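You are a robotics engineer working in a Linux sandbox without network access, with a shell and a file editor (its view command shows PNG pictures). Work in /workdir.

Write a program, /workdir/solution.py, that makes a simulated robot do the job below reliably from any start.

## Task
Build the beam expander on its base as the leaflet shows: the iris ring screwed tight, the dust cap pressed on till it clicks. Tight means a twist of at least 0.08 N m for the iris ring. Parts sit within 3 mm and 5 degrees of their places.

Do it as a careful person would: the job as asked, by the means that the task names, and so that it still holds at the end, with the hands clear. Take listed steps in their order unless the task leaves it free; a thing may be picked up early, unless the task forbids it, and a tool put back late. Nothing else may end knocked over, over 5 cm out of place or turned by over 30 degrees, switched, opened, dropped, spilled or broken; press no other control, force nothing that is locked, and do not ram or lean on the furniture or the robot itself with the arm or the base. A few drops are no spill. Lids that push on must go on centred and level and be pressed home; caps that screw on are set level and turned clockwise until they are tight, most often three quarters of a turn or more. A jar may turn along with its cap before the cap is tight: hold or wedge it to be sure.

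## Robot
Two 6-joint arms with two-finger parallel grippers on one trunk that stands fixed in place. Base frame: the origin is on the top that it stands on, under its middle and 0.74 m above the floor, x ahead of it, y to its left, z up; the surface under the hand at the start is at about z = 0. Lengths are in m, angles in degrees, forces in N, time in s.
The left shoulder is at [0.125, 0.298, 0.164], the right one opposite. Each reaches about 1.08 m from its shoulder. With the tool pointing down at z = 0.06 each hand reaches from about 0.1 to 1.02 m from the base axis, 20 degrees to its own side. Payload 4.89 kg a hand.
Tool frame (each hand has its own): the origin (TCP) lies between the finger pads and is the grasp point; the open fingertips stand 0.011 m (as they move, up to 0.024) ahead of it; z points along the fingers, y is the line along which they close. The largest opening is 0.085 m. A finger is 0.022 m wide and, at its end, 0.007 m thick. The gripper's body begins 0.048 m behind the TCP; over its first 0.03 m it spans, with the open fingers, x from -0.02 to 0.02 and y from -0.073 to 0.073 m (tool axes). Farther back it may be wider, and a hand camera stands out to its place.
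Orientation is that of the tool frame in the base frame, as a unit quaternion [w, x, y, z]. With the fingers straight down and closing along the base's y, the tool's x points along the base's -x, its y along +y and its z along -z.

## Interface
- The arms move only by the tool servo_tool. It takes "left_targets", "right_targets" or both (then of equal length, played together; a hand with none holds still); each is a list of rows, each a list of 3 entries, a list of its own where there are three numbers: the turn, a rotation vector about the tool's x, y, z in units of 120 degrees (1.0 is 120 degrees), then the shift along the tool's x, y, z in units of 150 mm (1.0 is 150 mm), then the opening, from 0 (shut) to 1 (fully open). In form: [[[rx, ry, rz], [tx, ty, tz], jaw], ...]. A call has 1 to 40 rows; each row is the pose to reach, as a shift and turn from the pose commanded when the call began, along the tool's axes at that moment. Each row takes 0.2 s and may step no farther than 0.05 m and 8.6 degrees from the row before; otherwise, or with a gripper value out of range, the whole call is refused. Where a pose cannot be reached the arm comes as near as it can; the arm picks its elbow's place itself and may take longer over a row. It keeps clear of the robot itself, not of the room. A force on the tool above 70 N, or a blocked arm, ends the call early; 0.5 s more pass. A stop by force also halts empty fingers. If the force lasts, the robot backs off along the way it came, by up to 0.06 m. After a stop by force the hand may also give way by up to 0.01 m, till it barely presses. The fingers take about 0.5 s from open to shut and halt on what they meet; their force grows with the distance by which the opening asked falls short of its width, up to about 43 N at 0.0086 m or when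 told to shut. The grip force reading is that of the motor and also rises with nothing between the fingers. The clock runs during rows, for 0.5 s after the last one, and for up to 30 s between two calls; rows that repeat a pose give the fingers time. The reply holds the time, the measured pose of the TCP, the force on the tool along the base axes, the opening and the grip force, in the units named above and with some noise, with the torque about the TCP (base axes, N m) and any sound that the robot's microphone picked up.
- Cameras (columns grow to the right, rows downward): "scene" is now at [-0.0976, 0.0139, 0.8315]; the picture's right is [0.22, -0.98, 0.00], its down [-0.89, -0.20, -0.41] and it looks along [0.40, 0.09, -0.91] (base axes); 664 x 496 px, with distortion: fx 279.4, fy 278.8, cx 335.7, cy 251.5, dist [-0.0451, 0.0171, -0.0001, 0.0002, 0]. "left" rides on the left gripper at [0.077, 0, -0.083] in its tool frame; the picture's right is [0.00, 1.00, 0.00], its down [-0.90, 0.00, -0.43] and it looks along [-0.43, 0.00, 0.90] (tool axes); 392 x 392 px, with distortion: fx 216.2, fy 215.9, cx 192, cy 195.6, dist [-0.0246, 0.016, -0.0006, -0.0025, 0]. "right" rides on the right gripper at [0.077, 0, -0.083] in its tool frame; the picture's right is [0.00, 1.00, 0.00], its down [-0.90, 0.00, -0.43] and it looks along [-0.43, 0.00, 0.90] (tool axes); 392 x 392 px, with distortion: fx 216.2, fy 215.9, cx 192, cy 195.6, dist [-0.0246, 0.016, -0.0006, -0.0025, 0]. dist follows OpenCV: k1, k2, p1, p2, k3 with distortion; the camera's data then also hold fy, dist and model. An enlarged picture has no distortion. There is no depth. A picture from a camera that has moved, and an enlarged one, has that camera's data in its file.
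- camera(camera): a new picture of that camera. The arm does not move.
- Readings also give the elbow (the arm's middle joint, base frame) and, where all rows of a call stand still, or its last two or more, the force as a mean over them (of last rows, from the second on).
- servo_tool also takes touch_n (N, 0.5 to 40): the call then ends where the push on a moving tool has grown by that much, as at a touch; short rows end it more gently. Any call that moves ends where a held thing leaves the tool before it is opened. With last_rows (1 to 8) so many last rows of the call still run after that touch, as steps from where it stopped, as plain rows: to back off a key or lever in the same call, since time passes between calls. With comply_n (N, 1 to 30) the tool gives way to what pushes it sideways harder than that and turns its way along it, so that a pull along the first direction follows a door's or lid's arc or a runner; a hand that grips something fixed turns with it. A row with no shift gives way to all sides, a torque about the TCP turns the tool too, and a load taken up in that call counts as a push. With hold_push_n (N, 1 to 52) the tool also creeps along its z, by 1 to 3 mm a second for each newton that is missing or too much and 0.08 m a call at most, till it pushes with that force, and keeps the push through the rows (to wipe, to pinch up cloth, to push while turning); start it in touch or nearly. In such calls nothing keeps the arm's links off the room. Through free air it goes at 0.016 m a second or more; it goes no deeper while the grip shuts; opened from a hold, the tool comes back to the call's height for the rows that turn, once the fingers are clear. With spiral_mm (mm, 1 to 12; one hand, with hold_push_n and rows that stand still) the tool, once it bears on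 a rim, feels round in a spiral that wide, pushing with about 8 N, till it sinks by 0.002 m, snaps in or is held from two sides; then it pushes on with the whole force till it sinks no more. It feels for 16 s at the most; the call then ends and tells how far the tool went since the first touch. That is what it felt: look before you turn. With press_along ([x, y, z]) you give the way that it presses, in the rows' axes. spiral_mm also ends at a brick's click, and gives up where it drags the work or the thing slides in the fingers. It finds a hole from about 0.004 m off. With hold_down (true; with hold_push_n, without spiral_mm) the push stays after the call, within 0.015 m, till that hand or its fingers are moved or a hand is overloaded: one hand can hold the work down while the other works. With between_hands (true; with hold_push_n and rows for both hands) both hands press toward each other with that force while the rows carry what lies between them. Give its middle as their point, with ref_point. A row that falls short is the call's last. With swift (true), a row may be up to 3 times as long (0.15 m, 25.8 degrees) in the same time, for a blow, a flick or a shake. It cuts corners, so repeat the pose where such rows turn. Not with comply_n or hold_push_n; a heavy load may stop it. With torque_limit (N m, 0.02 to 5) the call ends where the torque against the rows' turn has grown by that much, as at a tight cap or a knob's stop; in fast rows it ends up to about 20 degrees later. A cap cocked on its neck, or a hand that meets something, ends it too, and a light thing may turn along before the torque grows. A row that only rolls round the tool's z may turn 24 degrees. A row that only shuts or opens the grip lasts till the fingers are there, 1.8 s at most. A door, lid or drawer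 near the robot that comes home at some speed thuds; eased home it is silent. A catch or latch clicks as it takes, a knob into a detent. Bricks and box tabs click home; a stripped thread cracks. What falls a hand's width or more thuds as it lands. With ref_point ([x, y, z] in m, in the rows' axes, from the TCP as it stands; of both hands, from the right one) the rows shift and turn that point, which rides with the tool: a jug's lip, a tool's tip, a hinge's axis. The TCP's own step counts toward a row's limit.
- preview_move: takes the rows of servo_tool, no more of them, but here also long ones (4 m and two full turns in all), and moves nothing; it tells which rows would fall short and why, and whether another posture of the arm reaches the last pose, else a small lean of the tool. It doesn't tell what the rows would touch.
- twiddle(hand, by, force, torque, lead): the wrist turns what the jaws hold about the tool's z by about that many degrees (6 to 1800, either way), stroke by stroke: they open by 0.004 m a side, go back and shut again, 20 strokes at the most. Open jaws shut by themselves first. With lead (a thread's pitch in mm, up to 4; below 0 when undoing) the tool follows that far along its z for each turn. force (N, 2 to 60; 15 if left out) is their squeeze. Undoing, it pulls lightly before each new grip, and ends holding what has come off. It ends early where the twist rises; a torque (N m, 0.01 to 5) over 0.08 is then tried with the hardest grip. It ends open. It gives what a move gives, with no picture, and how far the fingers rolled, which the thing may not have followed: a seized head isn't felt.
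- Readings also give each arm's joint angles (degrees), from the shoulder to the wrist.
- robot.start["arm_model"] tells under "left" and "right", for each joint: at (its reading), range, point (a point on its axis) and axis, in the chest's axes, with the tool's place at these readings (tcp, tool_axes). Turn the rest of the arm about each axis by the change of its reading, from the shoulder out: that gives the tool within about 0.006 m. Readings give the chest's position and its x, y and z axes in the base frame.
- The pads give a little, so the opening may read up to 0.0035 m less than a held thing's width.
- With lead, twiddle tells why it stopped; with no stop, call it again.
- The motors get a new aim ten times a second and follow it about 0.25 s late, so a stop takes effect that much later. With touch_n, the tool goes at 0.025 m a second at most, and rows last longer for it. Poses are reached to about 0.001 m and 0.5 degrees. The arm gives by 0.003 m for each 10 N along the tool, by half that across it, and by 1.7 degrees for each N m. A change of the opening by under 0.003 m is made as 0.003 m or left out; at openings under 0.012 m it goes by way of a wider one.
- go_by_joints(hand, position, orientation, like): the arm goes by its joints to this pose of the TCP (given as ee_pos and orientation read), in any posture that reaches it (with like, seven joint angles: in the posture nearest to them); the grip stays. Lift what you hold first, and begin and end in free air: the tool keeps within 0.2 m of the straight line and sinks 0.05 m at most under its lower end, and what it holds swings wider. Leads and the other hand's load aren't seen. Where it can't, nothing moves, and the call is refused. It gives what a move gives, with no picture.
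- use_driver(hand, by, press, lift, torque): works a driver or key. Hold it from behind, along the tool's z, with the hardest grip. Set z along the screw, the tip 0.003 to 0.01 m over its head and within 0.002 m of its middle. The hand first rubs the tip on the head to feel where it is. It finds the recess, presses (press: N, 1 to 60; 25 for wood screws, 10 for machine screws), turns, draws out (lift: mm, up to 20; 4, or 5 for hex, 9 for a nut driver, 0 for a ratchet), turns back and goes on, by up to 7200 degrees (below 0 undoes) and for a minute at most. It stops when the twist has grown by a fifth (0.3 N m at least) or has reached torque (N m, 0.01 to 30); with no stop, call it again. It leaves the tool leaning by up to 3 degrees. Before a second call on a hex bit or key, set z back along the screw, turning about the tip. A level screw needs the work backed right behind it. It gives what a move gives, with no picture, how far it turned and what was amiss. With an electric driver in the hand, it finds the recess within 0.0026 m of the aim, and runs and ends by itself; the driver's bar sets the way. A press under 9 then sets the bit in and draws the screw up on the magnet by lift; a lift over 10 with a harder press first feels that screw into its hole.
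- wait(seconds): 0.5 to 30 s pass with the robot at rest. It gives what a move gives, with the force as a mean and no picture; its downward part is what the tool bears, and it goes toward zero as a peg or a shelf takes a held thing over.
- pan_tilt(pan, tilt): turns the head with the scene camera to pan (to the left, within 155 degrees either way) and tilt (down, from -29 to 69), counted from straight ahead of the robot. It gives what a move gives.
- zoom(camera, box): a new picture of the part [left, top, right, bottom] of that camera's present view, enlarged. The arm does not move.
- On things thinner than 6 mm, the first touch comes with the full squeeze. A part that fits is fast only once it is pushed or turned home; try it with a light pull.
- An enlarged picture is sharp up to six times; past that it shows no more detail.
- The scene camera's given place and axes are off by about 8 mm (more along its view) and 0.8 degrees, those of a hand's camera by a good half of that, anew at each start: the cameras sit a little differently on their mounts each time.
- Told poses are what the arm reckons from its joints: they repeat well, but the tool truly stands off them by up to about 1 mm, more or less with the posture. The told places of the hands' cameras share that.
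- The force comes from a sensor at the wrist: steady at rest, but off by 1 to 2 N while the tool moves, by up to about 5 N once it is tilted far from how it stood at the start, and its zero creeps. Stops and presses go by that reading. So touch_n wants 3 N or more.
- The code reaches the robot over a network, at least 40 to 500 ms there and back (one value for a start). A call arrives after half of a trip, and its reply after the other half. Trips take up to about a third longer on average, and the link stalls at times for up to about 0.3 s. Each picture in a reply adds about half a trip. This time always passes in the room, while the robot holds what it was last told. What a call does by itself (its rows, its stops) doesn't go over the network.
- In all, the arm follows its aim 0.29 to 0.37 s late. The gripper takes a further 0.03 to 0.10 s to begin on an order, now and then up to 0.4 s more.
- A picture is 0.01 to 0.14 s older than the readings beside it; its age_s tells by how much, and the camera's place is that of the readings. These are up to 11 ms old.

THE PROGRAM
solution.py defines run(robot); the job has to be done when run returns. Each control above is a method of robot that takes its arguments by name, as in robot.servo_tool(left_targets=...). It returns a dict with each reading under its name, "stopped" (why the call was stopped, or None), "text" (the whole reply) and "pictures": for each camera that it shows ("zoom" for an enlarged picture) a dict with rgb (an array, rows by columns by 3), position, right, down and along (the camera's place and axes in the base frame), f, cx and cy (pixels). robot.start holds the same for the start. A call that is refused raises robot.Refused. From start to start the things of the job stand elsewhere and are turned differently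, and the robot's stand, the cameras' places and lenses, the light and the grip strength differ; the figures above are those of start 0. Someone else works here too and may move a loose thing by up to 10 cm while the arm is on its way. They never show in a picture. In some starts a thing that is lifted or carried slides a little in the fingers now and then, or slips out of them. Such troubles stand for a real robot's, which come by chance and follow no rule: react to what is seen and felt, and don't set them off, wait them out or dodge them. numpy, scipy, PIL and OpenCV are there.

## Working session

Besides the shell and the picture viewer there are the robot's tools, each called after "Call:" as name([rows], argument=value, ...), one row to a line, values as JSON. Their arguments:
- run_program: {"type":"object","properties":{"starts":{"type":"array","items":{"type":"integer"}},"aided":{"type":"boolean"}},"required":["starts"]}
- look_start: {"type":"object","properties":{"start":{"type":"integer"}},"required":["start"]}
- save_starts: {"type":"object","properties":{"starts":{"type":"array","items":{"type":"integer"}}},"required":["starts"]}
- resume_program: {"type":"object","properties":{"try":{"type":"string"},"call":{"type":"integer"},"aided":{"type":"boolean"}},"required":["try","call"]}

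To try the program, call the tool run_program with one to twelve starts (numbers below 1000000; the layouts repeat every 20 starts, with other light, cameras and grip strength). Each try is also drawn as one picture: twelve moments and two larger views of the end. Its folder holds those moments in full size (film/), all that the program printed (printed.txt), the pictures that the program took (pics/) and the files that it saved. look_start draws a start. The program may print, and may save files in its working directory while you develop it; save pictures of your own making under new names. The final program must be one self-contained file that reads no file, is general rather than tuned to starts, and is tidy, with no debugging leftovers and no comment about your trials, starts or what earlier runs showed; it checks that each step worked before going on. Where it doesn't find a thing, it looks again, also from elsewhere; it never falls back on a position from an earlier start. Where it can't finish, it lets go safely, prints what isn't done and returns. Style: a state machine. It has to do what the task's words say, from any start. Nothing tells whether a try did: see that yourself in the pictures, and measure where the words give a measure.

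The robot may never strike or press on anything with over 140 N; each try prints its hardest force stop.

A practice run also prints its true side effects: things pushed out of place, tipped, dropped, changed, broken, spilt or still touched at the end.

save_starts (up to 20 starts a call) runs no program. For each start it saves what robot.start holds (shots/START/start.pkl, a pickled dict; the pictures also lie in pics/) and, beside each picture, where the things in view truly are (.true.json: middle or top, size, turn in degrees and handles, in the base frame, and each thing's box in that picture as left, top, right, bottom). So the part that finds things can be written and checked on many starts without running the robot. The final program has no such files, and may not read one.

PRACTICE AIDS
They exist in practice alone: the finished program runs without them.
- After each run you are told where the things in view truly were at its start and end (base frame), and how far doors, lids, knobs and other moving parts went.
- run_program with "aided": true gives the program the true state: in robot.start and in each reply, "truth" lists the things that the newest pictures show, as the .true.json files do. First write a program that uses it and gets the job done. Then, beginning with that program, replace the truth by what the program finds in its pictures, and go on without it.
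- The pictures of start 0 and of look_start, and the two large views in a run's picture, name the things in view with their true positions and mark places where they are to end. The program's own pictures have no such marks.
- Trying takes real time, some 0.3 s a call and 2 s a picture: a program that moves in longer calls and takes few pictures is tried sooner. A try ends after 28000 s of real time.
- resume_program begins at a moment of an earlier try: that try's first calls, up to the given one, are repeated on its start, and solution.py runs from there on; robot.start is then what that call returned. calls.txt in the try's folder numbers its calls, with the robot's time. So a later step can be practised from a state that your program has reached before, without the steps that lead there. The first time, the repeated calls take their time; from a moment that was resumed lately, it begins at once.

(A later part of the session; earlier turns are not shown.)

```bash
cd /workdir; ls; ls dev; wc -l dev/p[0-9]*.py; cat dev/mk.sh; ls runs | tail -5
```

```text
dev
pics
runs
shots
solution.py
start0
dbg.py
e1.py
e2.py
e3.py
e4.py
e5.py
f1.py
f2.py
f3.py
lib0.py
meas0.py
mk.sh
mont.py
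off.py
old
p00_head.py
p10_geom.py
p20_shapes.py
p30_vision.py
p35_kit.py
p36_survey.py
p40_arm.py
p50_bench.py
p60_calib.py
p70_handling.py
p80_machine.py
plan_test.py
pt2.py
r.py
s1.py
s2.py
s3.py
s4.py
s5.py
s6.py
s7.py
t1.py
t10.py
t11.py
t2.py
t3.py
t4.py
t5.py
t6.py
t7.py
t8.py
t9.py
tail_dbg.py
u1.py
x1.py
x2.py
x3.py
x4.py
x5.py
x6.py
x7.py
y1.py
y2.py
y3.py
y4.py
y5.py
   18 dev/p00_head.py
   93 dev/p10_geom.py
  192 dev/p20_shapes.py
  181 dev/p30_vision.py
   86 dev/p35_kit.py
  141 dev/p36_survey.py
  252 dev/p40_arm.py
  194 dev/p50_bench.py
   59 dev/p60_calib.py
  215 dev/p70_handling.py
  329 dev/p80_machine.py
 1760 total
#!/bin/bash
# mk.sh extra files...   -> solution.py = p*.py + debug tail + extras
cd /workdir/dev; cat p[0-9]*.py tail_dbg.py "$@" > ../solution.py; python3 -m pyflakes ../solution.py 2>/dev/null | head; python3 -c "import ast;ast.parse(open('/workdir/solution.py').read())"
027_start18
028_start18
029_start18
030_start18
031_start18
```

```bash
cd /workdir/dev; cat p00_head.py p10_geom.py p20_shapes.py
```

```text
"""Build the beam expander that the leaflet shows.

Lengths are in mm and angles in degrees; poses are 4x4 matrices in the base frame.
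The head camera finds the parts roughly.  Each hand camera is calibrated on the base,
and then measures, by fitting the parts' edges, a part on the table, the same part
in the fingers and the place where it goes.  Touch tells when a part is home.
"""
from collections import Counter
from contextlib import suppress
from dataclasses import dataclass
from enum import Enum, auto

import cv2
import numpy as np
from scipy import ndimage
from scipy.optimize import least_squares
from scipy.signal import find_peaks
from scipy.spatial.transform import Rotation


# ---------------------------------------------------------------- geometry

X, Y, Z = np.eye(3)


def rot(axis, degrees):
    return Rotation.from_rotvec(np.multiply(axis, degrees), degrees=True).as_matrix()


def rotvec(R):
    return Rotation.from_matrix(R).as_rotvec(degrees=True)


def frame(p=(0, 0, 0), R=np.eye(3)):
    T = np.eye(4)
    T[:3, :3], T[:3, 3] = R, p
    return T


def upright(p, yaw=0.0):
    return frame(p, rot(Z, yaw))


def inverse(T):
    return frame(-T[:3, :3].T @ T[:3, 3], T[:3, :3].T)


def apply(T, points):
    return np.asarray(points, float) @ T[:3, :3].T + T[:3, 3]


def shifted(T, step):
    return frame(T[:3, 3] + step, T[:3, :3])


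def turned(T, R, pivot):
    """T turned by R about a point, both given in the base frame."""
    return frame(pivot - R @ pivot, R) @ T


def nudged(T, twist):
    """T moved along, then turned about its own axes."""
    return T @ frame(twist[:3], rot(twist[3:], 1))


def unit(v):
    return v / np.maximum(np.linalg.norm(v, axis=-1, keepdims=True), 1e-9)


def wrap(angle, period=360.0):
    return (angle + period / 2) % period - period / 2


def heading(v):
    return np.degrees(np.arctan2(v[1], v[0]))


def yaw_of(T):
    return heading(T[:3, 0])


def lean_of(T):
    return np.degrees(np.arccos(np.clip(T[2, 2], -1, 1)))


def apart(A, B):
    """Level distance between two poses."""
    return np.linalg.norm(A[:2, 3] - B[:2, 3])


def turn_onto(a, b):
    """The smallest rotation that takes direction a to direction b."""
    return Rotation.align_vectors([b], [a])[0].as_matrix()


def pointing_down(p, yaw, tilt=0.0):
    """A tool pose.  At yaw 0 the camera looks along +x; tilt turns its view towards the nadir."""
    return frame(p, rot(Z, yaw) @ np.diag([-1.0, 1.0, -1.0]) @ rot(Y, tilt))


def tool_yaw(T):
    return heading(T[:3, 1]) - 90


def tool_tilt(T):
    return np.degrees(np.arctan2(T[2, 0], -T[2, 2]))


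def facing(point, spot, yaw, tilt=0.0):
    """The tool pose that has the point at a spot of the tool's frame."""
    return pointing_down(point, yaw, tilt) @ frame(-np.array(spot, float))


# ---------------------------------------------------------------- part shapes

class Shape:
    """A part as solids less bores, with its edges.  It stands on z = 0, centred on the z axis."""

    def __init__(self, width, height, depth=None):
        self.width, self.height, self.depth = width, height, depth or width
        self.solids, self.bores, self.walls = [], [], []
        self.points, self.tangents, self.hull = np.zeros((3, 0, 3))

    def _edge(self, points, tangents):
        self.points = np.vstack([self.points, points])
        self.tangents = np.vstack([self.tangents, np.broadcast_to(tangents, points.shape)])

    def _line(self, a, b):
        count = int(np.linalg.norm(b - a) / 1.5)
        self._edge(a + np.outer((np.arange(count) + 0.5) / count, b - a), unit(b - a))

    def turned(self, profile, at=(0, 0), bore=False, edges=None):
        """Add or bore out a body of revolution; profile lists (z, radius), edges those that show."""
        zs, rs = np.array(profile, float).T

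        def inside(P):
            return np.hypot(P[..., 0] - at[0], P[..., 1] - at[1]) < np.interp(P[..., 2], zs, rs, 0, 0)

        (self.bores if bore else self.solids).append(inside)
        for k, (z, r) in enumerate(profile):
            a = np.linspace(0, 2 * np.pi, int(np.clip(4 * r, 28, 80)), endpoint=False)
            radial = np.c_[np.cos(a), np.sin(a), 0 * a]
            self.hull = np.vstack([self.hull, radial * r + [*at, z]])
            if edges is None or k in edges:
                self._edge(radial * r + [*at, z], np.cross(Z, radial))
        if not bore:
            self.walls += [(np.array(at, float), r0, z0, z1)
                           for (z0, r0), (z1, r1) in zip(profile, profile[1:]) if r0 == r1]
        return self

    def boxed(self, half_x, half_y, corner, z0, z1):
        """Add a block with bevelled corners."""
        def inside(P):
            x, y = half_x - np.abs(P[..., 0]), half_y - np.abs(P[..., 1])
            return (np.minimum(x, y) > 0) & (x + y > corner) & (P[..., 2] > z0) & (P[..., 2] < z1)

        self.solids.append(inside)
        sides = [[[s * half_x, t * (half_y - corner), 0] for t in (-1, 1)] for s in (-1, 1)]
        sides += [[[t * (half_x - corner), s * half_y, 0] for t in (-1, 1)] for s in (-1, 1)]
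        for ends in np.array(sides, float):
            self.hull = np.vstack([self.hull, ends + z0 * Z, ends + z1 * Z])
            for z in (z0, z1):
                self._line(*(ends + z * Z))
            for end in ends:
                self._line(end + z0 * Z, end + z1 * Z)
        return self

    def inside(self, P):
        found = np.any([solid(P) for solid in self.solids], axis=0)
        if self.bores and found.any():
            found[found] = ~np.any([bore(P[found]) for bore in self.bores], axis=0)
        return found

    def hides(self, points, eye):
        """Which points, given like eye in this shape's frame, the shape hides from eye."""
        rays = unit(eye - points)
        low = np.array([-self.width / 2, -self.depth / 2, 0])
        with np.errstate(divide="ignore", invalid="ignore"):
            ends = np.array([low - points, self.height * Z - low - points]) / rays
        near, far = np.maximum(ends.min(0).max(1), 0.35), ends.max(0).min(1)
        hit = far > near
        steps = near[hit, None] + (far - near)[hit, None] * np.linspace(0, 1, 40) ** 1.5
        hit[hit] = self.inside(points[hit, None] + steps[..., None] * rays[hit, None]).any(1)
        return hit

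    def outline(self, eye):
        """Points and tangents of the edges, and of the round walls' outlines, that eye sees."""
        points, tangents = [self.points], [self.tangents]
        for at, r, z0, z1 in self.walls:
            away = np.linalg.norm(eye[:2] - at)
            if away > 1.2 * r:
                zs = np.linspace(z0, z1, int(np.clip((z1 - z0) / 1.5, 2, 40)) + 2)[1:-1]
                for side in (-1, 1):
                    a = np.radians(heading(eye[:2] - at)) + side * np.arccos(r / away)
                    points.append(np.outer(zs, Z) + [*(at + r * np.array([np.cos(a), np.sin(a)])), 0])
                    tangents.append(np.tile(Z, (len(zs), 1)))
        points, tangents = np.vstack(points), np.vstack(tangents)
        seen = ~self.hides(points, eye)
        return points[seen], tangents[seen]


class Assembly:
    """Several shapes, each at its pose, taken as one."""

    def __init__(self, members):
        self.members = members
        self.height = max(T[2, 3] + shape.height for shape, T in members)

    def hides(self, points, eye, but=None):
        hidden = np.zeros(len(points), bool)
        for k, (shape, T) in enumerate(self.members):
            if k != but:
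                hidden[~hidden] = shape.hides(apply(inverse(T), points[~hidden]), apply(inverse(T), eye))
        return hidden

    def outline(self, eye):
        pieces = []
        for k, (shape, T) in enumerate(self.members):
            points, tangents = shape.outline(apply(inverse(T), eye))
            points = apply(T, points)
            seen = ~self.hides(points, eye, but=k)
            pieces.append((points[seen], tangents[seen] @ T[:3, :3].T))
        return tuple(np.concatenate(column) for column in zip(*pieces))


def block(width, depth, height):
    shape = Shape(width, height, depth)
    shape.solids.append(lambda P: np.ones(P.shape[:-1], bool))
    return shape


def fingertip(opening):
    """How far the fingertips stand ahead of the TCP."""
    return np.sqrt(57.5 ** 2 - (opening / 2 - 5.5) ** 2) - 33


def fingers(opening):
    """What the fingers hide from the hand's camera, in the tool's frame."""
    tip, members = fingertip(opening), []
    for side in (-1, 1):
        for width, inner, outer, start, end in ((23, -0.4, 7.5, 38, -0.5), (16, 7, 14, 38, 5), (32, 0, 40, 60, 37)):
            members.append((block(width, outer - inner, start - end),
                            frame((0, side * (opening + inner + outer) / 2, tip - start))))
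    return Assembly(members)


ROD_HOLES = [(15, 15), (-15, 15), (-15, -15), (15, -15)]
FIBRE_TIP = (37, 0, 33)
BASE_POSTS = [(0, 56, 12), (0, 28, 54), (24, 12, 45), (38, 7, 40)]     # x, radius, top
STAND_HOLES = [(-51, 0), (-17, 0), (17, 0), (51, 0)]


def stand_shape():
    shape = Shape(136, 26, 36).boxed(68, 18, 2, 0, 25.95)
    for at in STAND_HOLES:
        shape.turned([(4, 3.9), (26, 3.9)], at, bore=True, edges=[1])
    return shape


def base_shape():
    shape = Shape(110, 54).turned([(0, 55), (12, 55)], edges=[]).boxed(20.25, 20.25, 2, 12, 53.95)
    shape.walls = []
    for at in ROD_HOLES:
        shape.turned([(26, 3.13), (53.3, 3.13), (54, 3.85)], at, bore=True, edges=[1, 2])
    return shape.turned([(49, 12.85), (53.2, 12.85), (54, 13.65)], bore=True)


def plate_shape(end_plate):
    shape = Shape(40.6, 19.7 if end_plate else 12.7).boxed(20.22, 20.22, 1.25, 0, 12.65)
    for at in ROD_HOLES:
        shape.turned([(0, 4.3), (1.2, 3.13), (12, 3.13), (12.7, 3.85)], at, bore=True)
    if end_plate:
        shape.turned([(12.6, 12.87), (19.1, 12.87), (19.7, 12.27)], edges=[1, 2])
        return shape.turned([(0, 9.85), (19.7, 9.85)], bore=True)
    return shape.turned([(0, 10), (7.6, 10), (7.6, 12.85), (12, 12.85), (12.7, 13.55)], bore=True, edges=[0, 1, 3, 4])


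def cell_shape():
    shape = Shape(25.4, 14).turned([(0, 11.9), (0.8, 12.7), (13.2, 12.7), (14, 11.9)])
    return shape.turned([(0, 9.45), (3, 9.45)], bore=True, edges=[0]).turned([(11, 9.45), (14, 9.45)], bore=True, edges=[1])


def tube_shape(height):
    shape = Shape(30.5, height).turned([(0, 15), (0.25, 15.24), (height - 0.3, 15.24), (height, 14.94)], edges=[1, 2])
    return shape.turned([(0, 13.6), (0.6, 13), (height - 0.6, 13), (height, 13.6)], bore=True, edges=[1, 2, 3])


def iris_shape():
    shape = Shape(34, 21).turned([(0, 16.6), (14, 16.6)]).turned([(14, 13), (20, 13), (21, 12)])
    return shape.turned([(0, 13.5), (9, 13.5), (9, 10.3), (18.5, 10.3), (18.5, 3.7), (19.3, 3.7), (19.3, 10.4), (21, 10.4)],
                        bore=True, edges=[2, 3, 5, 7])


def cap_shape():
    shape = Shape(31.6, 13).turned([(0, 15.5), (0.3, 15.8), (12, 15.8), (13, 14.8)], edges=[1, 2, 3])
    return shape.turned([(0, 14), (1, 13.2), (11, 13.2)], bore=True)


def rod_shape():
    return Shape(6, 125).turned([(0, 2.1), (0.9, 3), (124.1, 3), (125, 2.1)], edges=[1, 2, 3])


ROD_HEAD = Shape(6, 125).turned([(119, 3), (124.1, 3), (125, 2.1)], edges=[1, 2])
```

```bash
cd /workdir/dev; cat p30_vision.py p35_kit.py p36_survey.py
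```

```text
# ---------------------------------------------------------------- pictures and edge fitting

CAMERA_MOUNT = frame((77, 0, -82.7), np.array([Y, [-0.9026, 0, -0.4305], [-0.4305, 0, 0.9026]]).T)
CAMERA_MOUNT[:3, :3] = Rotation.from_matrix(CAMERA_MOUNT[:3, :3]).as_matrix()
GOOD_FIT, CLEAR_FIT = 0.45, 0.6


def camera_pose(picture):
    axes = np.array([picture["right"], picture["down"], picture["along"]]).T
    return frame(1000 * np.array(picture["position"]), Rotation.from_matrix(axes).as_matrix())


class View:
    """An enlarged picture (a pinhole camera) with the true pose of its camera."""

    def __init__(self, picture, camera, tool=None):
        self.rgb, self.camera, self.tool = picture["rgb"], camera, tool
        self.f, self.centre = picture["f"], np.array([picture["cx"], picture["cy"]])
        self.size = np.array(self.rgb.shape[1::-1])
        self.lifted = 255 * (self.rgb.astype(np.float32) / 255 + 0.01) ** 0.6
        self._slopes = {}

    def project(self, points):
        q = (points - self.camera[:3, 3]) @ self.camera[:3, :3]
        return self.centre + self.f * q[..., :2] / np.maximum(q[..., 2:], 1)

    def rays(self, pixels):
        d = (np.asarray(pixels, float) - self.centre) / self.f
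        return unit(np.concatenate([d, np.ones_like(d[..., :1])], -1) @ self.camera[:3, :3].T)

    def at_height(self, pixels, z):
        d = self.rays(pixels)
        return self.camera[:3, 3] + d * (z - self.camera[2, 3]) / d[..., 2:]

    def scale(self, point):
        """Pixels per mm at a point."""
        return self.f / ((point - self.camera[:3, 3]) @ self.camera[:3, 2])

    def holds(self, pixels, margin=3):
        return np.all((pixels > margin) & (pixels < self.size - 1 - margin), axis=-1)

    def sample(self, image, pixels):
        flat = pixels.reshape(-1, 2).astype(np.float32)
        rows = np.vstack([flat, np.zeros((-len(flat) % 1024, 2), np.float32)]).reshape(-1, 1024, 2)
        values = cv2.remap(image, rows, None, cv2.INTER_LINEAR)
        return values.reshape(-1, *image.shape[2:])[:len(flat)].reshape(pixels.shape[:-1] + image.shape[2:])

    def contrast(self, pixels, normals, blur):
        """How much of an edge runs across the normals at these pixels, from 0 to 1."""
        if blur not in self._slopes:
            smooth = cv2.GaussianBlur(self.lifted, (0, 0), blur)
            gx, gy = (cv2.Sobel(smooth, cv2.CV_32F, *order, scale=1 / 8) for order in ((1, 0), (0, 1)))
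            tensor = np.dstack([(gx * gx).mean(2), (gx * gy).mean(2), (gy * gy).mean(2)])
            grain = np.sqrt(np.percentile(tensor[..., 0] + tensor[..., 2], 30))
            self._slopes[blur] = tensor, 3 * grain + 2 / blur
        tensor, soft = self._slopes[blur]
        t = self.sample(tensor, pixels)
        nx, ny = normals[..., 0], normals[..., 1]
        across = t[..., 0] * nx * nx + 2 * t[..., 1] * nx * ny + t[..., 2] * ny * ny
        along = t[..., 0] + t[..., 2] - across
        slope = np.sqrt(np.maximum(across - 2 * along, 0))
        return slope / (slope + soft)


@dataclass
class Edges:
    """The edge points of a shape that a view shows, in the shape's frame."""
    view: View
    points: np.ndarray
    tangents: np.ndarray

    def pixels(self, T):
        return self.view.project(apply(T, self.points))

    def normals(self, T):
        step = unit(self.view.project(apply(T, self.points + 0.1 * self.tangents)) - self.pixels(T))
        return np.c_[-step[:, 1], step[:, 0]]

    def find(self, T, reach):
        """For each point: the offset (px) of the nearest clear edge in the picture, its weight, the normal."""
        normals = self.normals(T)
        blur = 1.0 if reach < 4 else 1.6
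        offsets = np.arange(-np.ceil(2.2 * reach), np.ceil(2.2 * reach) + 0.1, 0.5)
        line = self.pixels(T)[:, None] + offsets[:, None] * normals[:, None]
        side = (normals[:, ::-1] * [1, -1])[:, None]
        profile = np.mean([self.view.contrast(line + s * side, normals[:, None], blur) for s in (-1.5, 0, 1.5)], 0)
        before, here, after = profile[:, :-2], profile[:, 1:-1], profile[:, 2:]
        peaks = offsets[1:-1] + 0.25 * (after - before) / np.maximum(2 * here - before - after, 1e-6)
        worth = np.where((here > before) & (here >= after), here ** 2 * np.exp(-0.5 * (peaks / reach) ** 2), 0)
        best = (np.arange(len(worth)), worth.argmax(1))
        return np.where(worth[best] > 0, peaks[best], 0), worth[best], normals


def visible_edges(view, shape, T, screens=()):
    """screens are (shape, pose) pairs that may stand between the camera and the shape."""
    eye = view.camera[:3, 3]
    points, tangents = shape.outline(apply(inverse(T), eye))
    world = apply(T, points)
    seen = view.holds(view.project(world))
    for screen, S in screens:
        seen[seen] = ~screen.hides(apply(inverse(S), world[seen]), apply(inverse(S), eye))
    return Edges(view, points[seen], tangents[seen])


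@dataclass
class Fit:
    pose: np.ndarray
    score: float = 0.0


def edge_score(edges, T):
    """The share of the points that lie on an edge of the picture."""
    if len(edges.points) < 12:
        return 0.0
    near = max(1.3, 0.22 * edges.view.scale(apply(T, edges.points.mean(0))))
    offsets, weights, _ = edges.find(T, 1.15 * near)
    return float(np.mean((np.abs(offsets) < near) * np.minimum(weights / 0.2, 1)))


def refine(views, shape, T, spread, screens=(), pivot=None, prior=None, yaw=0.0):
    """Pull pose T onto the pictures' edges.

    spread is how far the pose may be from prior, along and about upright axes that are turned by yaw
    (0 holds one fixed).  It turns about the point of its own axis at the height pivot.
    """
    pivot = Z * (shape.height if pivot is None else pivot)
    prior = T if prior is None else prior
    axes, spread = rot(Z, yaw), np.array(spread, float)
    free = np.flatnonzero(spread)

    def moved(T, twist):
        return shifted(turned(T, rot(axes @ twist[3:], 1), apply(T, pivot)), axes @ twist[:3])

    for k, reach in enumerate((6, 4, 3, 2, 1.5, 1.2)):
        if k % 3 == 0:
            sets = [visible_edges(view, shape, T, screens) for view in views]
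            if sum(len(edges.points) for edges in sets) < 12:
                return Fit(T)
            sets = [edges for edges in sets if len(edges.points)]
        for _ in range(2):
            drift = np.r_[(apply(T, pivot) - apply(prior, pivot)) @ axes, rotvec(T[:3, :3] @ prior[:3, :3].T) @ axes]
            normal_matrix, pull = np.diag(spread[free] ** -2), -drift[free] / spread[free] ** 2
            for edges in sets:
                offsets, weights, normals = edges.find(T, reach)
                here = edges.pixels(T)
                J = np.array([((edges.pixels(moved(T, 0.01 * np.eye(6)[i])) - here) * normals).sum(1)
                              for i in free]).T / 0.01
                normal_matrix += J.T @ (J * weights[:, None]) / 4
                pull += J.T @ (offsets * weights) / 4
            twist = np.zeros(6)
            twist[free] = np.linalg.solve(normal_matrix, pull)
            T = moved(T, twist)
    return Fit(T, min(edge_score(edges, T) for edges in sets))


def search(view, shape, guesses, span, screens=(), keep=3):
    """The best few poses among the guesses, each slid level by up to span."""
    found = []
    for T in guesses:
        edges = visible_edges(view, shape, T, screens)
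        if len(edges.points) < 12:
            continue
        pick = slice(None, None, 1 + len(edges.points) // 160)
        here, normals = edges.pixels(T)[pick], edges.normals(T)[pick]
        slides = np.array([edges.pixels(shifted(T, step))[pick] - here for step in (X, Y)])
        step = 3 / view.scale(apply(T, edges.points.mean(0)))
        ticks = step * np.arange(-np.ceil(span / step), np.ceil(span / step) + 1)
        grid = np.stack(np.meshgrid(ticks, ticks, indexing="ij"), -1)
        scores = view.contrast(here + np.tensordot(grid, slides, 1), normals, 1.6).mean(-1)
        for i, j in np.argwhere(scores == ndimage.maximum_filter(scores, 3)):
            found.append((scores[i, j], T, grid[i, j]))
    found.sort(key=lambda entry: -entry[0])
    return [shifted(T, (*slide, 0)) for _, T, slide in found[:keep]]


def locate(view, shape, guesses, span, spread, screens=(), **options):
    """Search near the guesses, refine the best poses and return the one that fits best."""
    fits = [refine([view], shape, T, spread, screens, **options) for T in search(view, shape, guesses, span, screens)]
    return max(fits, key=lambda fit: fit.score, default=Fit(guesses[0]))


# ---------------------------------------------------------------- the kit

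UPRIGHT, LYING, UPSIDE_DOWN = 0, 90, 180


@dataclass(frozen=True, eq=False)
class Kind:
    """A sort of part and the way it is put on."""
    name: str
    shape: Shape
    colour: str
    low: float = 2.0         # how far above its underside the fingertips stay
    entry: float = 0.0       # how far above its seat it first meets what guides it
    tilts: tuple = (0,)      # the tool's tilts with which it can be seated
    square: bool = False

    @property
    def radius(self):
        return self.shape.width * (0.68 if self.square else 0.5)

    def reversed(self, pose):
        """The pose of such a part in the same place, end for end."""
        return pose @ frame(self.shape.height * Z, rot(Y, 180))

    def resting(self, at, yaw=0.0, pitch=UPRIGHT, floor=0.0):
        """The pose of such a part with its middle over a point."""
        middle = floor + (self.shape.width if pitch == LYING else self.shape.height) / 2
        return upright((*at[:2], middle), yaw) @ frame(R=rot(Y, pitch)) @ frame(-self.shape.height / 2 * Z)


BASE = Kind("base", base_shape(), "any", square=True)
STAND = Kind("rod stand", stand_shape(), "pale", square=True)
GREEN = Kind("green lens cell", cell_shape(), "green", low=6, entry=5)
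GOLD = Kind("gold waveplate cell", cell_shape(), "yellow", low=9.5, entry=5)
PURPLE = Kind("purple lens cell", cell_shape(), "purple", low=6.5, entry=5)
SHORT_TUBE = Kind("short lens tube", tube_shape(15), "black", low=5, entry=10)
LONG_TUBE = Kind("long lens tube", tube_shape(30), "black", low=22, entry=10)
ROD = Kind("cage rod", rod_shape(), "pale", low=97, entry=28, tilts=(0, 15, 30, 55))
RED = Kind("red cage plate", plate_shape(False), "red", entry=82, tilts=(43,), square=True)
BLUE = Kind("blue cage plate", plate_shape(False), "blue", low=2.5, entry=40, square=True)
SILVER = Kind("silver end plate", plate_shape(True), "pale", low=2.5, entry=12, square=True)
IRIS = Kind("iris ring", iris_shape(), "plain", low=4, entry=7)
CAP = Kind("dust cap", cap_shape(), "yellow", low=3, entry=7)
ONE_WAY = (RED, BLUE, SILVER, IRIS, CAP)        # of the others, either end may be up

# The leaflet's steps: what goes on, and where its underside sits on the base.
STEPS = [(GREEN, (0, 0, 49)), (SHORT_TUBE, (0, 0, 54)), *[(ROD, (*at, 26)) for at in ROD_HOLES],
         (RED, (0, 0, 69)), (GOLD, (0, 0, 76.7)), (LONG_TUBE, (0, 0, 81.7)), (BLUE, (0, 0, 111.7)),
         (PURPLE, (0, 0, 119.4)), (SHORT_TUBE, (0, 0, 124.4)), (SILVER, (0, 0, 139.4)),
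         (IRIS, (0, 0, 152.1)), (CAP, (0, 0, 166.1))]


@dataclass(eq=False)
class Part:
    kind: Kind
    pose: np.ndarray

    def middle(self):
        return apply(self.pose, self.kind.shape.height / 2 * Z)

    def heights(self):
        """How low and how high it reaches."""
        z = apply(self.pose, self.kind.shape.hull)[:, 2]
        return z.min(), z.max()

    def pitch(self):
        return 90 * round(lean_of(self.pose) / 90)

    def is_standing_rod(self):
        return self.kind is ROD and self.pitch() != LYING

    def spine(self):
        """The part as spheres along its axis."""
        height, radius = self.kind.shape.height, self.kind.radius
        count = int(np.ceil(height / max(radius, 10)))
        return np.c_[apply(self.pose, np.outer((np.arange(count) + 0.5) / count * height, Z)), np.full(count, radius)]

    def posts(self):
        """The part as upright cylinders: (x, y, radius, top)."""
        if self.kind is STAND:
            return [(*apply(self.pose, x * X)[:2], 22, 27) for x in np.linspace(-54, 54, 7)]
        if self.pitch() != LYING:
            return [(*self.middle()[:2], self.kind.radius, self.heights()[1])]
        return [(x, y, r + 2, z + r) for x, y, z, r in self.spine()]


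# ---------------------------------------------------------------- finding things on the table

PLAN_SCALE = 1.5
TABLE_COLOUR = np.array([0.40, 0.49, 0.51], np.float32)
HUES = {"red": (0, 18), "yellow": (45, 22), "green": (135, 30), "blue": (222, 20), "purple": (280, 30)}


class Plan(View):
    """Views from one place, joined into one that looks straight down on a stretch of the table."""

    def __init__(self, views, low, high):
        eye, axes = views[0].camera[:3, 3], np.array([-Y, -X, -Z]).T
        size = (PLAN_SCALE * np.subtract(high, low)[::-1]).astype(int)
        f, (cy, cx) = PLAN_SCALE * eye[2], PLAN_SCALE * (high - eye[:2])
        total = np.zeros((*size[::-1], 4), np.float32)
        for view in views:
            lens = np.array([[view.f, 0, view.centre[0]], [0, view.f, view.centre[1]], [0, 0, 1]])
            warp = np.array([[f, 0, cx], [0, f, cy], [0, 0, 1]]) @ axes.T @ view.camera[:3, :3] @ np.linalg.inv(lens)
            weight = np.outer(*(np.bartlett(n) for n in view.size[::-1]))[..., None]
            total += cv2.warpPerspective(np.dstack([view.rgb * weight, weight]).astype(np.float32), warp, size)
        super().__init__(dict(rgb=total[..., :3] / (total[..., 3:] + 1e-6), f=f, cx=cx, cy=cy), frame(eye, axes))
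        self.masks, self.free = self._sort_colours()

    def _sort_colours(self):
        """A mask for each colour of the kit, with the bare table as the measure of the light, and the table's mask."""
        rgb = cv2.GaussianBlur(self.rgb / 255, (0, 0), 0.8)
        hue, strength, value = cv2.split(cv2.cvtColor(rgb, cv2.COLOR_RGB2HSV))
        bare = (abs(hue - 190) < 35) & (abs(strength - 0.22) < 0.14) & (value > 0.2)
        light = cv2.resize(np.dstack([rgb * bare[..., None], bare]), self.size // 24, interpolation=cv2.INTER_AREA)
        light = cv2.GaussianBlur(light, (0, 0), 1.5) + 1e-3 * light.mean((0, 1)) + 1e-9
        rgb = rgb * TABLE_COLOUR / cv2.resize(light[..., :3] / light[..., 3:], self.size)
        hue, strength, value = cv2.split(cv2.cvtColor(rgb, cv2.COLOR_RGB2HSV))
        masks = {name: (strength > 0.42) & (value > 0.13) & (abs(wrap(hue - middle)) < half)
                 for name, (middle, half) in HUES.items()}
        vivid = ndimage.binary_dilation(np.any(list(masks.values()), 0), iterations=2)
        masks["black"] = ~vivid & (value < 0.29)
        masks["pale"] = ~vivid & (value >= 0.29) & (rgb[..., 0] > 0.93 * rgb[..., 2])
        masks["plain"] = masks["black"] | masks["pale"]
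        masks["any"] = vivid | masks["plain"]
        patches = ndimage.label(ndimage.binary_opening(bare, iterations=3))[0]
        table = np.argwhere(patches == 1 + np.bincount(patches.ravel(), minlength=2)[1:].argmax())[:, ::-1]
        table = ndimage.binary_erosion(self._filled(table), iterations=int(10 * PLAN_SCALE))
        return {name: ndimage.binary_fill_holes(mask) for name, mask in masks.items()}, table

    def _filled(self, pixels):
        """The convex hull of some pixels, as a mask."""
        mask = np.zeros(self.size[::-1], np.uint8)
        if len(pixels):
            cv2.fillConvexPoly(mask, cv2.convexHull(np.round(np.clip(pixels, -1e4, 1e4)).astype(np.int32)), 1)
        return mask > 0

    def exclude(self, posts):
        """Look for no parts in what these posts cover."""
        ring = np.array([rot(Z, a) @ X for a in range(0, 360, 30)])
        for x, y, radius, top in posts:
            self.free &= ~self._filled(self.project(np.vstack([[x, y, z] + (radius + 3) * ring for z in (0, top)])))

    def shows(self, point):
        """Whether a point is in view over the free table."""
        pixel = self.project(point)
        return bool(self.holds(pixel) and self.free[int(pixel[1]), int(pixel[0])])

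    def backdrop(self):
        """Posts for what rises behind the work: the leaflet, which leans back, and the wall."""
        side, radius = int(150 * PLAN_SCALE), 16
        wide = cv2.morphologyEx(self.masks["any"].astype(np.uint8), cv2.MORPH_OPEN, np.ones((side // 2, side)),
                                borderType=cv2.BORDER_CONSTANT, borderValue=0)
        wide[int(self.project(380 * X)[1]):] = 0
        depth = np.cumsum(wide[::-1], 0)[::-1] / PLAN_SCALE
        posts = []
        for column in range(0, self.size[0], int(24 * PLAN_SCALE)):
            if depth[0, column] > 2 * radius:
                x, y, _ = self.at_height((column, np.flatnonzero(wide[:, column])[-1]), 0)
                posts += [(x + back, y, radius, min(2 * (back + radius), 270)) for back in range(radius, 170, 22)]
        return posts

    def spot(self, kind, pitch, count):
        """The likeliest few poses of a part, by its outline in its colour's mask."""
        shrink = 3
        mask, free = (cv2.resize(image.astype(np.float32), None, fx=1 / shrink, fy=1 / shrink,
                                 interpolation=cv2.INTER_AREA) for image in (self.masks[kind.colour], self.free))
        reach = int(max(kind.shape.width, kind.shape.height) * 0.7 * PLAN_SCALE / shrink) + 8
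        period = 180 if pitch == LYING or kind is STAND else 90 if kind.square and kind is not BASE else 1
        yaws, matches = np.arange(0, period, 3 if kind is ROD else 10), []
        for yaw in yaws:
            outline = reach - apply(kind.resting((0, 0), yaw, pitch), kind.shape.hull)[:, 1::-1] * PLAN_SCALE / shrink
            inner = cv2.fillConvexPoly(np.zeros((2 * reach + 1,) * 2, np.uint8),
                                       cv2.convexHull(np.round(outline).astype(np.int32)), 1)
            away = cv2.distanceTransform(1 - inner, cv2.DIST_L2, 3)
            outer = (away > 2) & (away < 6)
            matches.append(cv2.filter2D(mask, -1, inner / inner.sum() - outer / outer.sum()))
        match, best = np.max(matches, 0) * free, np.argmax(matches, 0)
        found = []
        while len(found) < count and match.max() > 0.4:
            row, column = np.unravel_index(match.argmax(), match.shape)
            T = kind.resting((0, 0), yaws[best[row, column]], pitch)
            at = self.at_height(shrink * np.array([column, row]) + (shrink - 1) / 2, Part(kind, T).middle()[2])
            found.append(shifted(T, at * [1, 1, 0]))
            cv2.circle(match, (int(column), int(row)), reach // 2, 0, -1)
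        return found

    def overlap(self, part):
        """How well the part's silhouette agrees with its colour's mask, from 0 to 1."""
        inner = self._filled(self.project(apply(part.pose, part.kind.shape.hull)))
        near = cv2.dilate(inner.astype(np.uint8), np.ones((21, 21))) > 0
        mask = self.masks[part.kind.colour]
        return (mask & inner).sum() / max((mask & near | inner).sum(), 1)

    def _along_mask(self, rod):
        """A lying rod's pose from its mask: its highlight would mislead the edges."""
        near = cv2.dilate(self._filled(self.project(apply(rod, ROD.shape.hull))).astype(np.uint8), np.ones((15, 15)))
        points = self.at_height(np.argwhere(self.masks[ROD.colour] & (near > 0))[:, ::-1], rod[2, 3])
        if len(points) < 10:
            return Fit(rod)
        middle = points.mean(0)
        along = np.linalg.svd(points - middle, full_matrices=False)[2][0]
        return Fit(ROD.resting(middle, heading(along), LYING, rod[2, 3] - ROD.radius), 1.0)

    def _fitted(self, kind, T):
        part = Part(kind, T)
        if kind is ROD:
            return self._along_mask(T)
        turns = range(0, 90, 6) if kind is BASE else (-5, 0, 5) if kind.square or part.pitch() == LYING else (0,)
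        poses = [T, kind.reversed(T)] if kind in ONE_WAY else [T]
        fits = [locate(self, kind.shape, [turned(pose, rot(Z, turn), part.middle()) for turn in turns], 8,
                       (4, 4, 0, 0, 0, 5), pivot=kind.shape.height / 2) for pose in poses]
        return max(fits, key=lambda fit: fit.score + 0.1 * fit.pose[2, 2])

    def recognise(self, kind, pitches, floor=lambda point: 0.0):
        """Parts that the plan may show, each with how well it does so."""
        found = []
        for pitch in pitches:
            for T in self.spot(kind, pitch, 6):
                middle = Part(kind, T).middle()
                T = shifted(T, (middle - self.camera[:3, 3]) * floor(middle) / (middle[2] - self.camera[2, 3]))
                fit = self._fitted(kind, T)
                part = Part(kind, fit.pose)
                found.append((fit.score * self.overlap(part) ** 2, part))
        return sorted(found, key=lambda entry: -entry[0])
```

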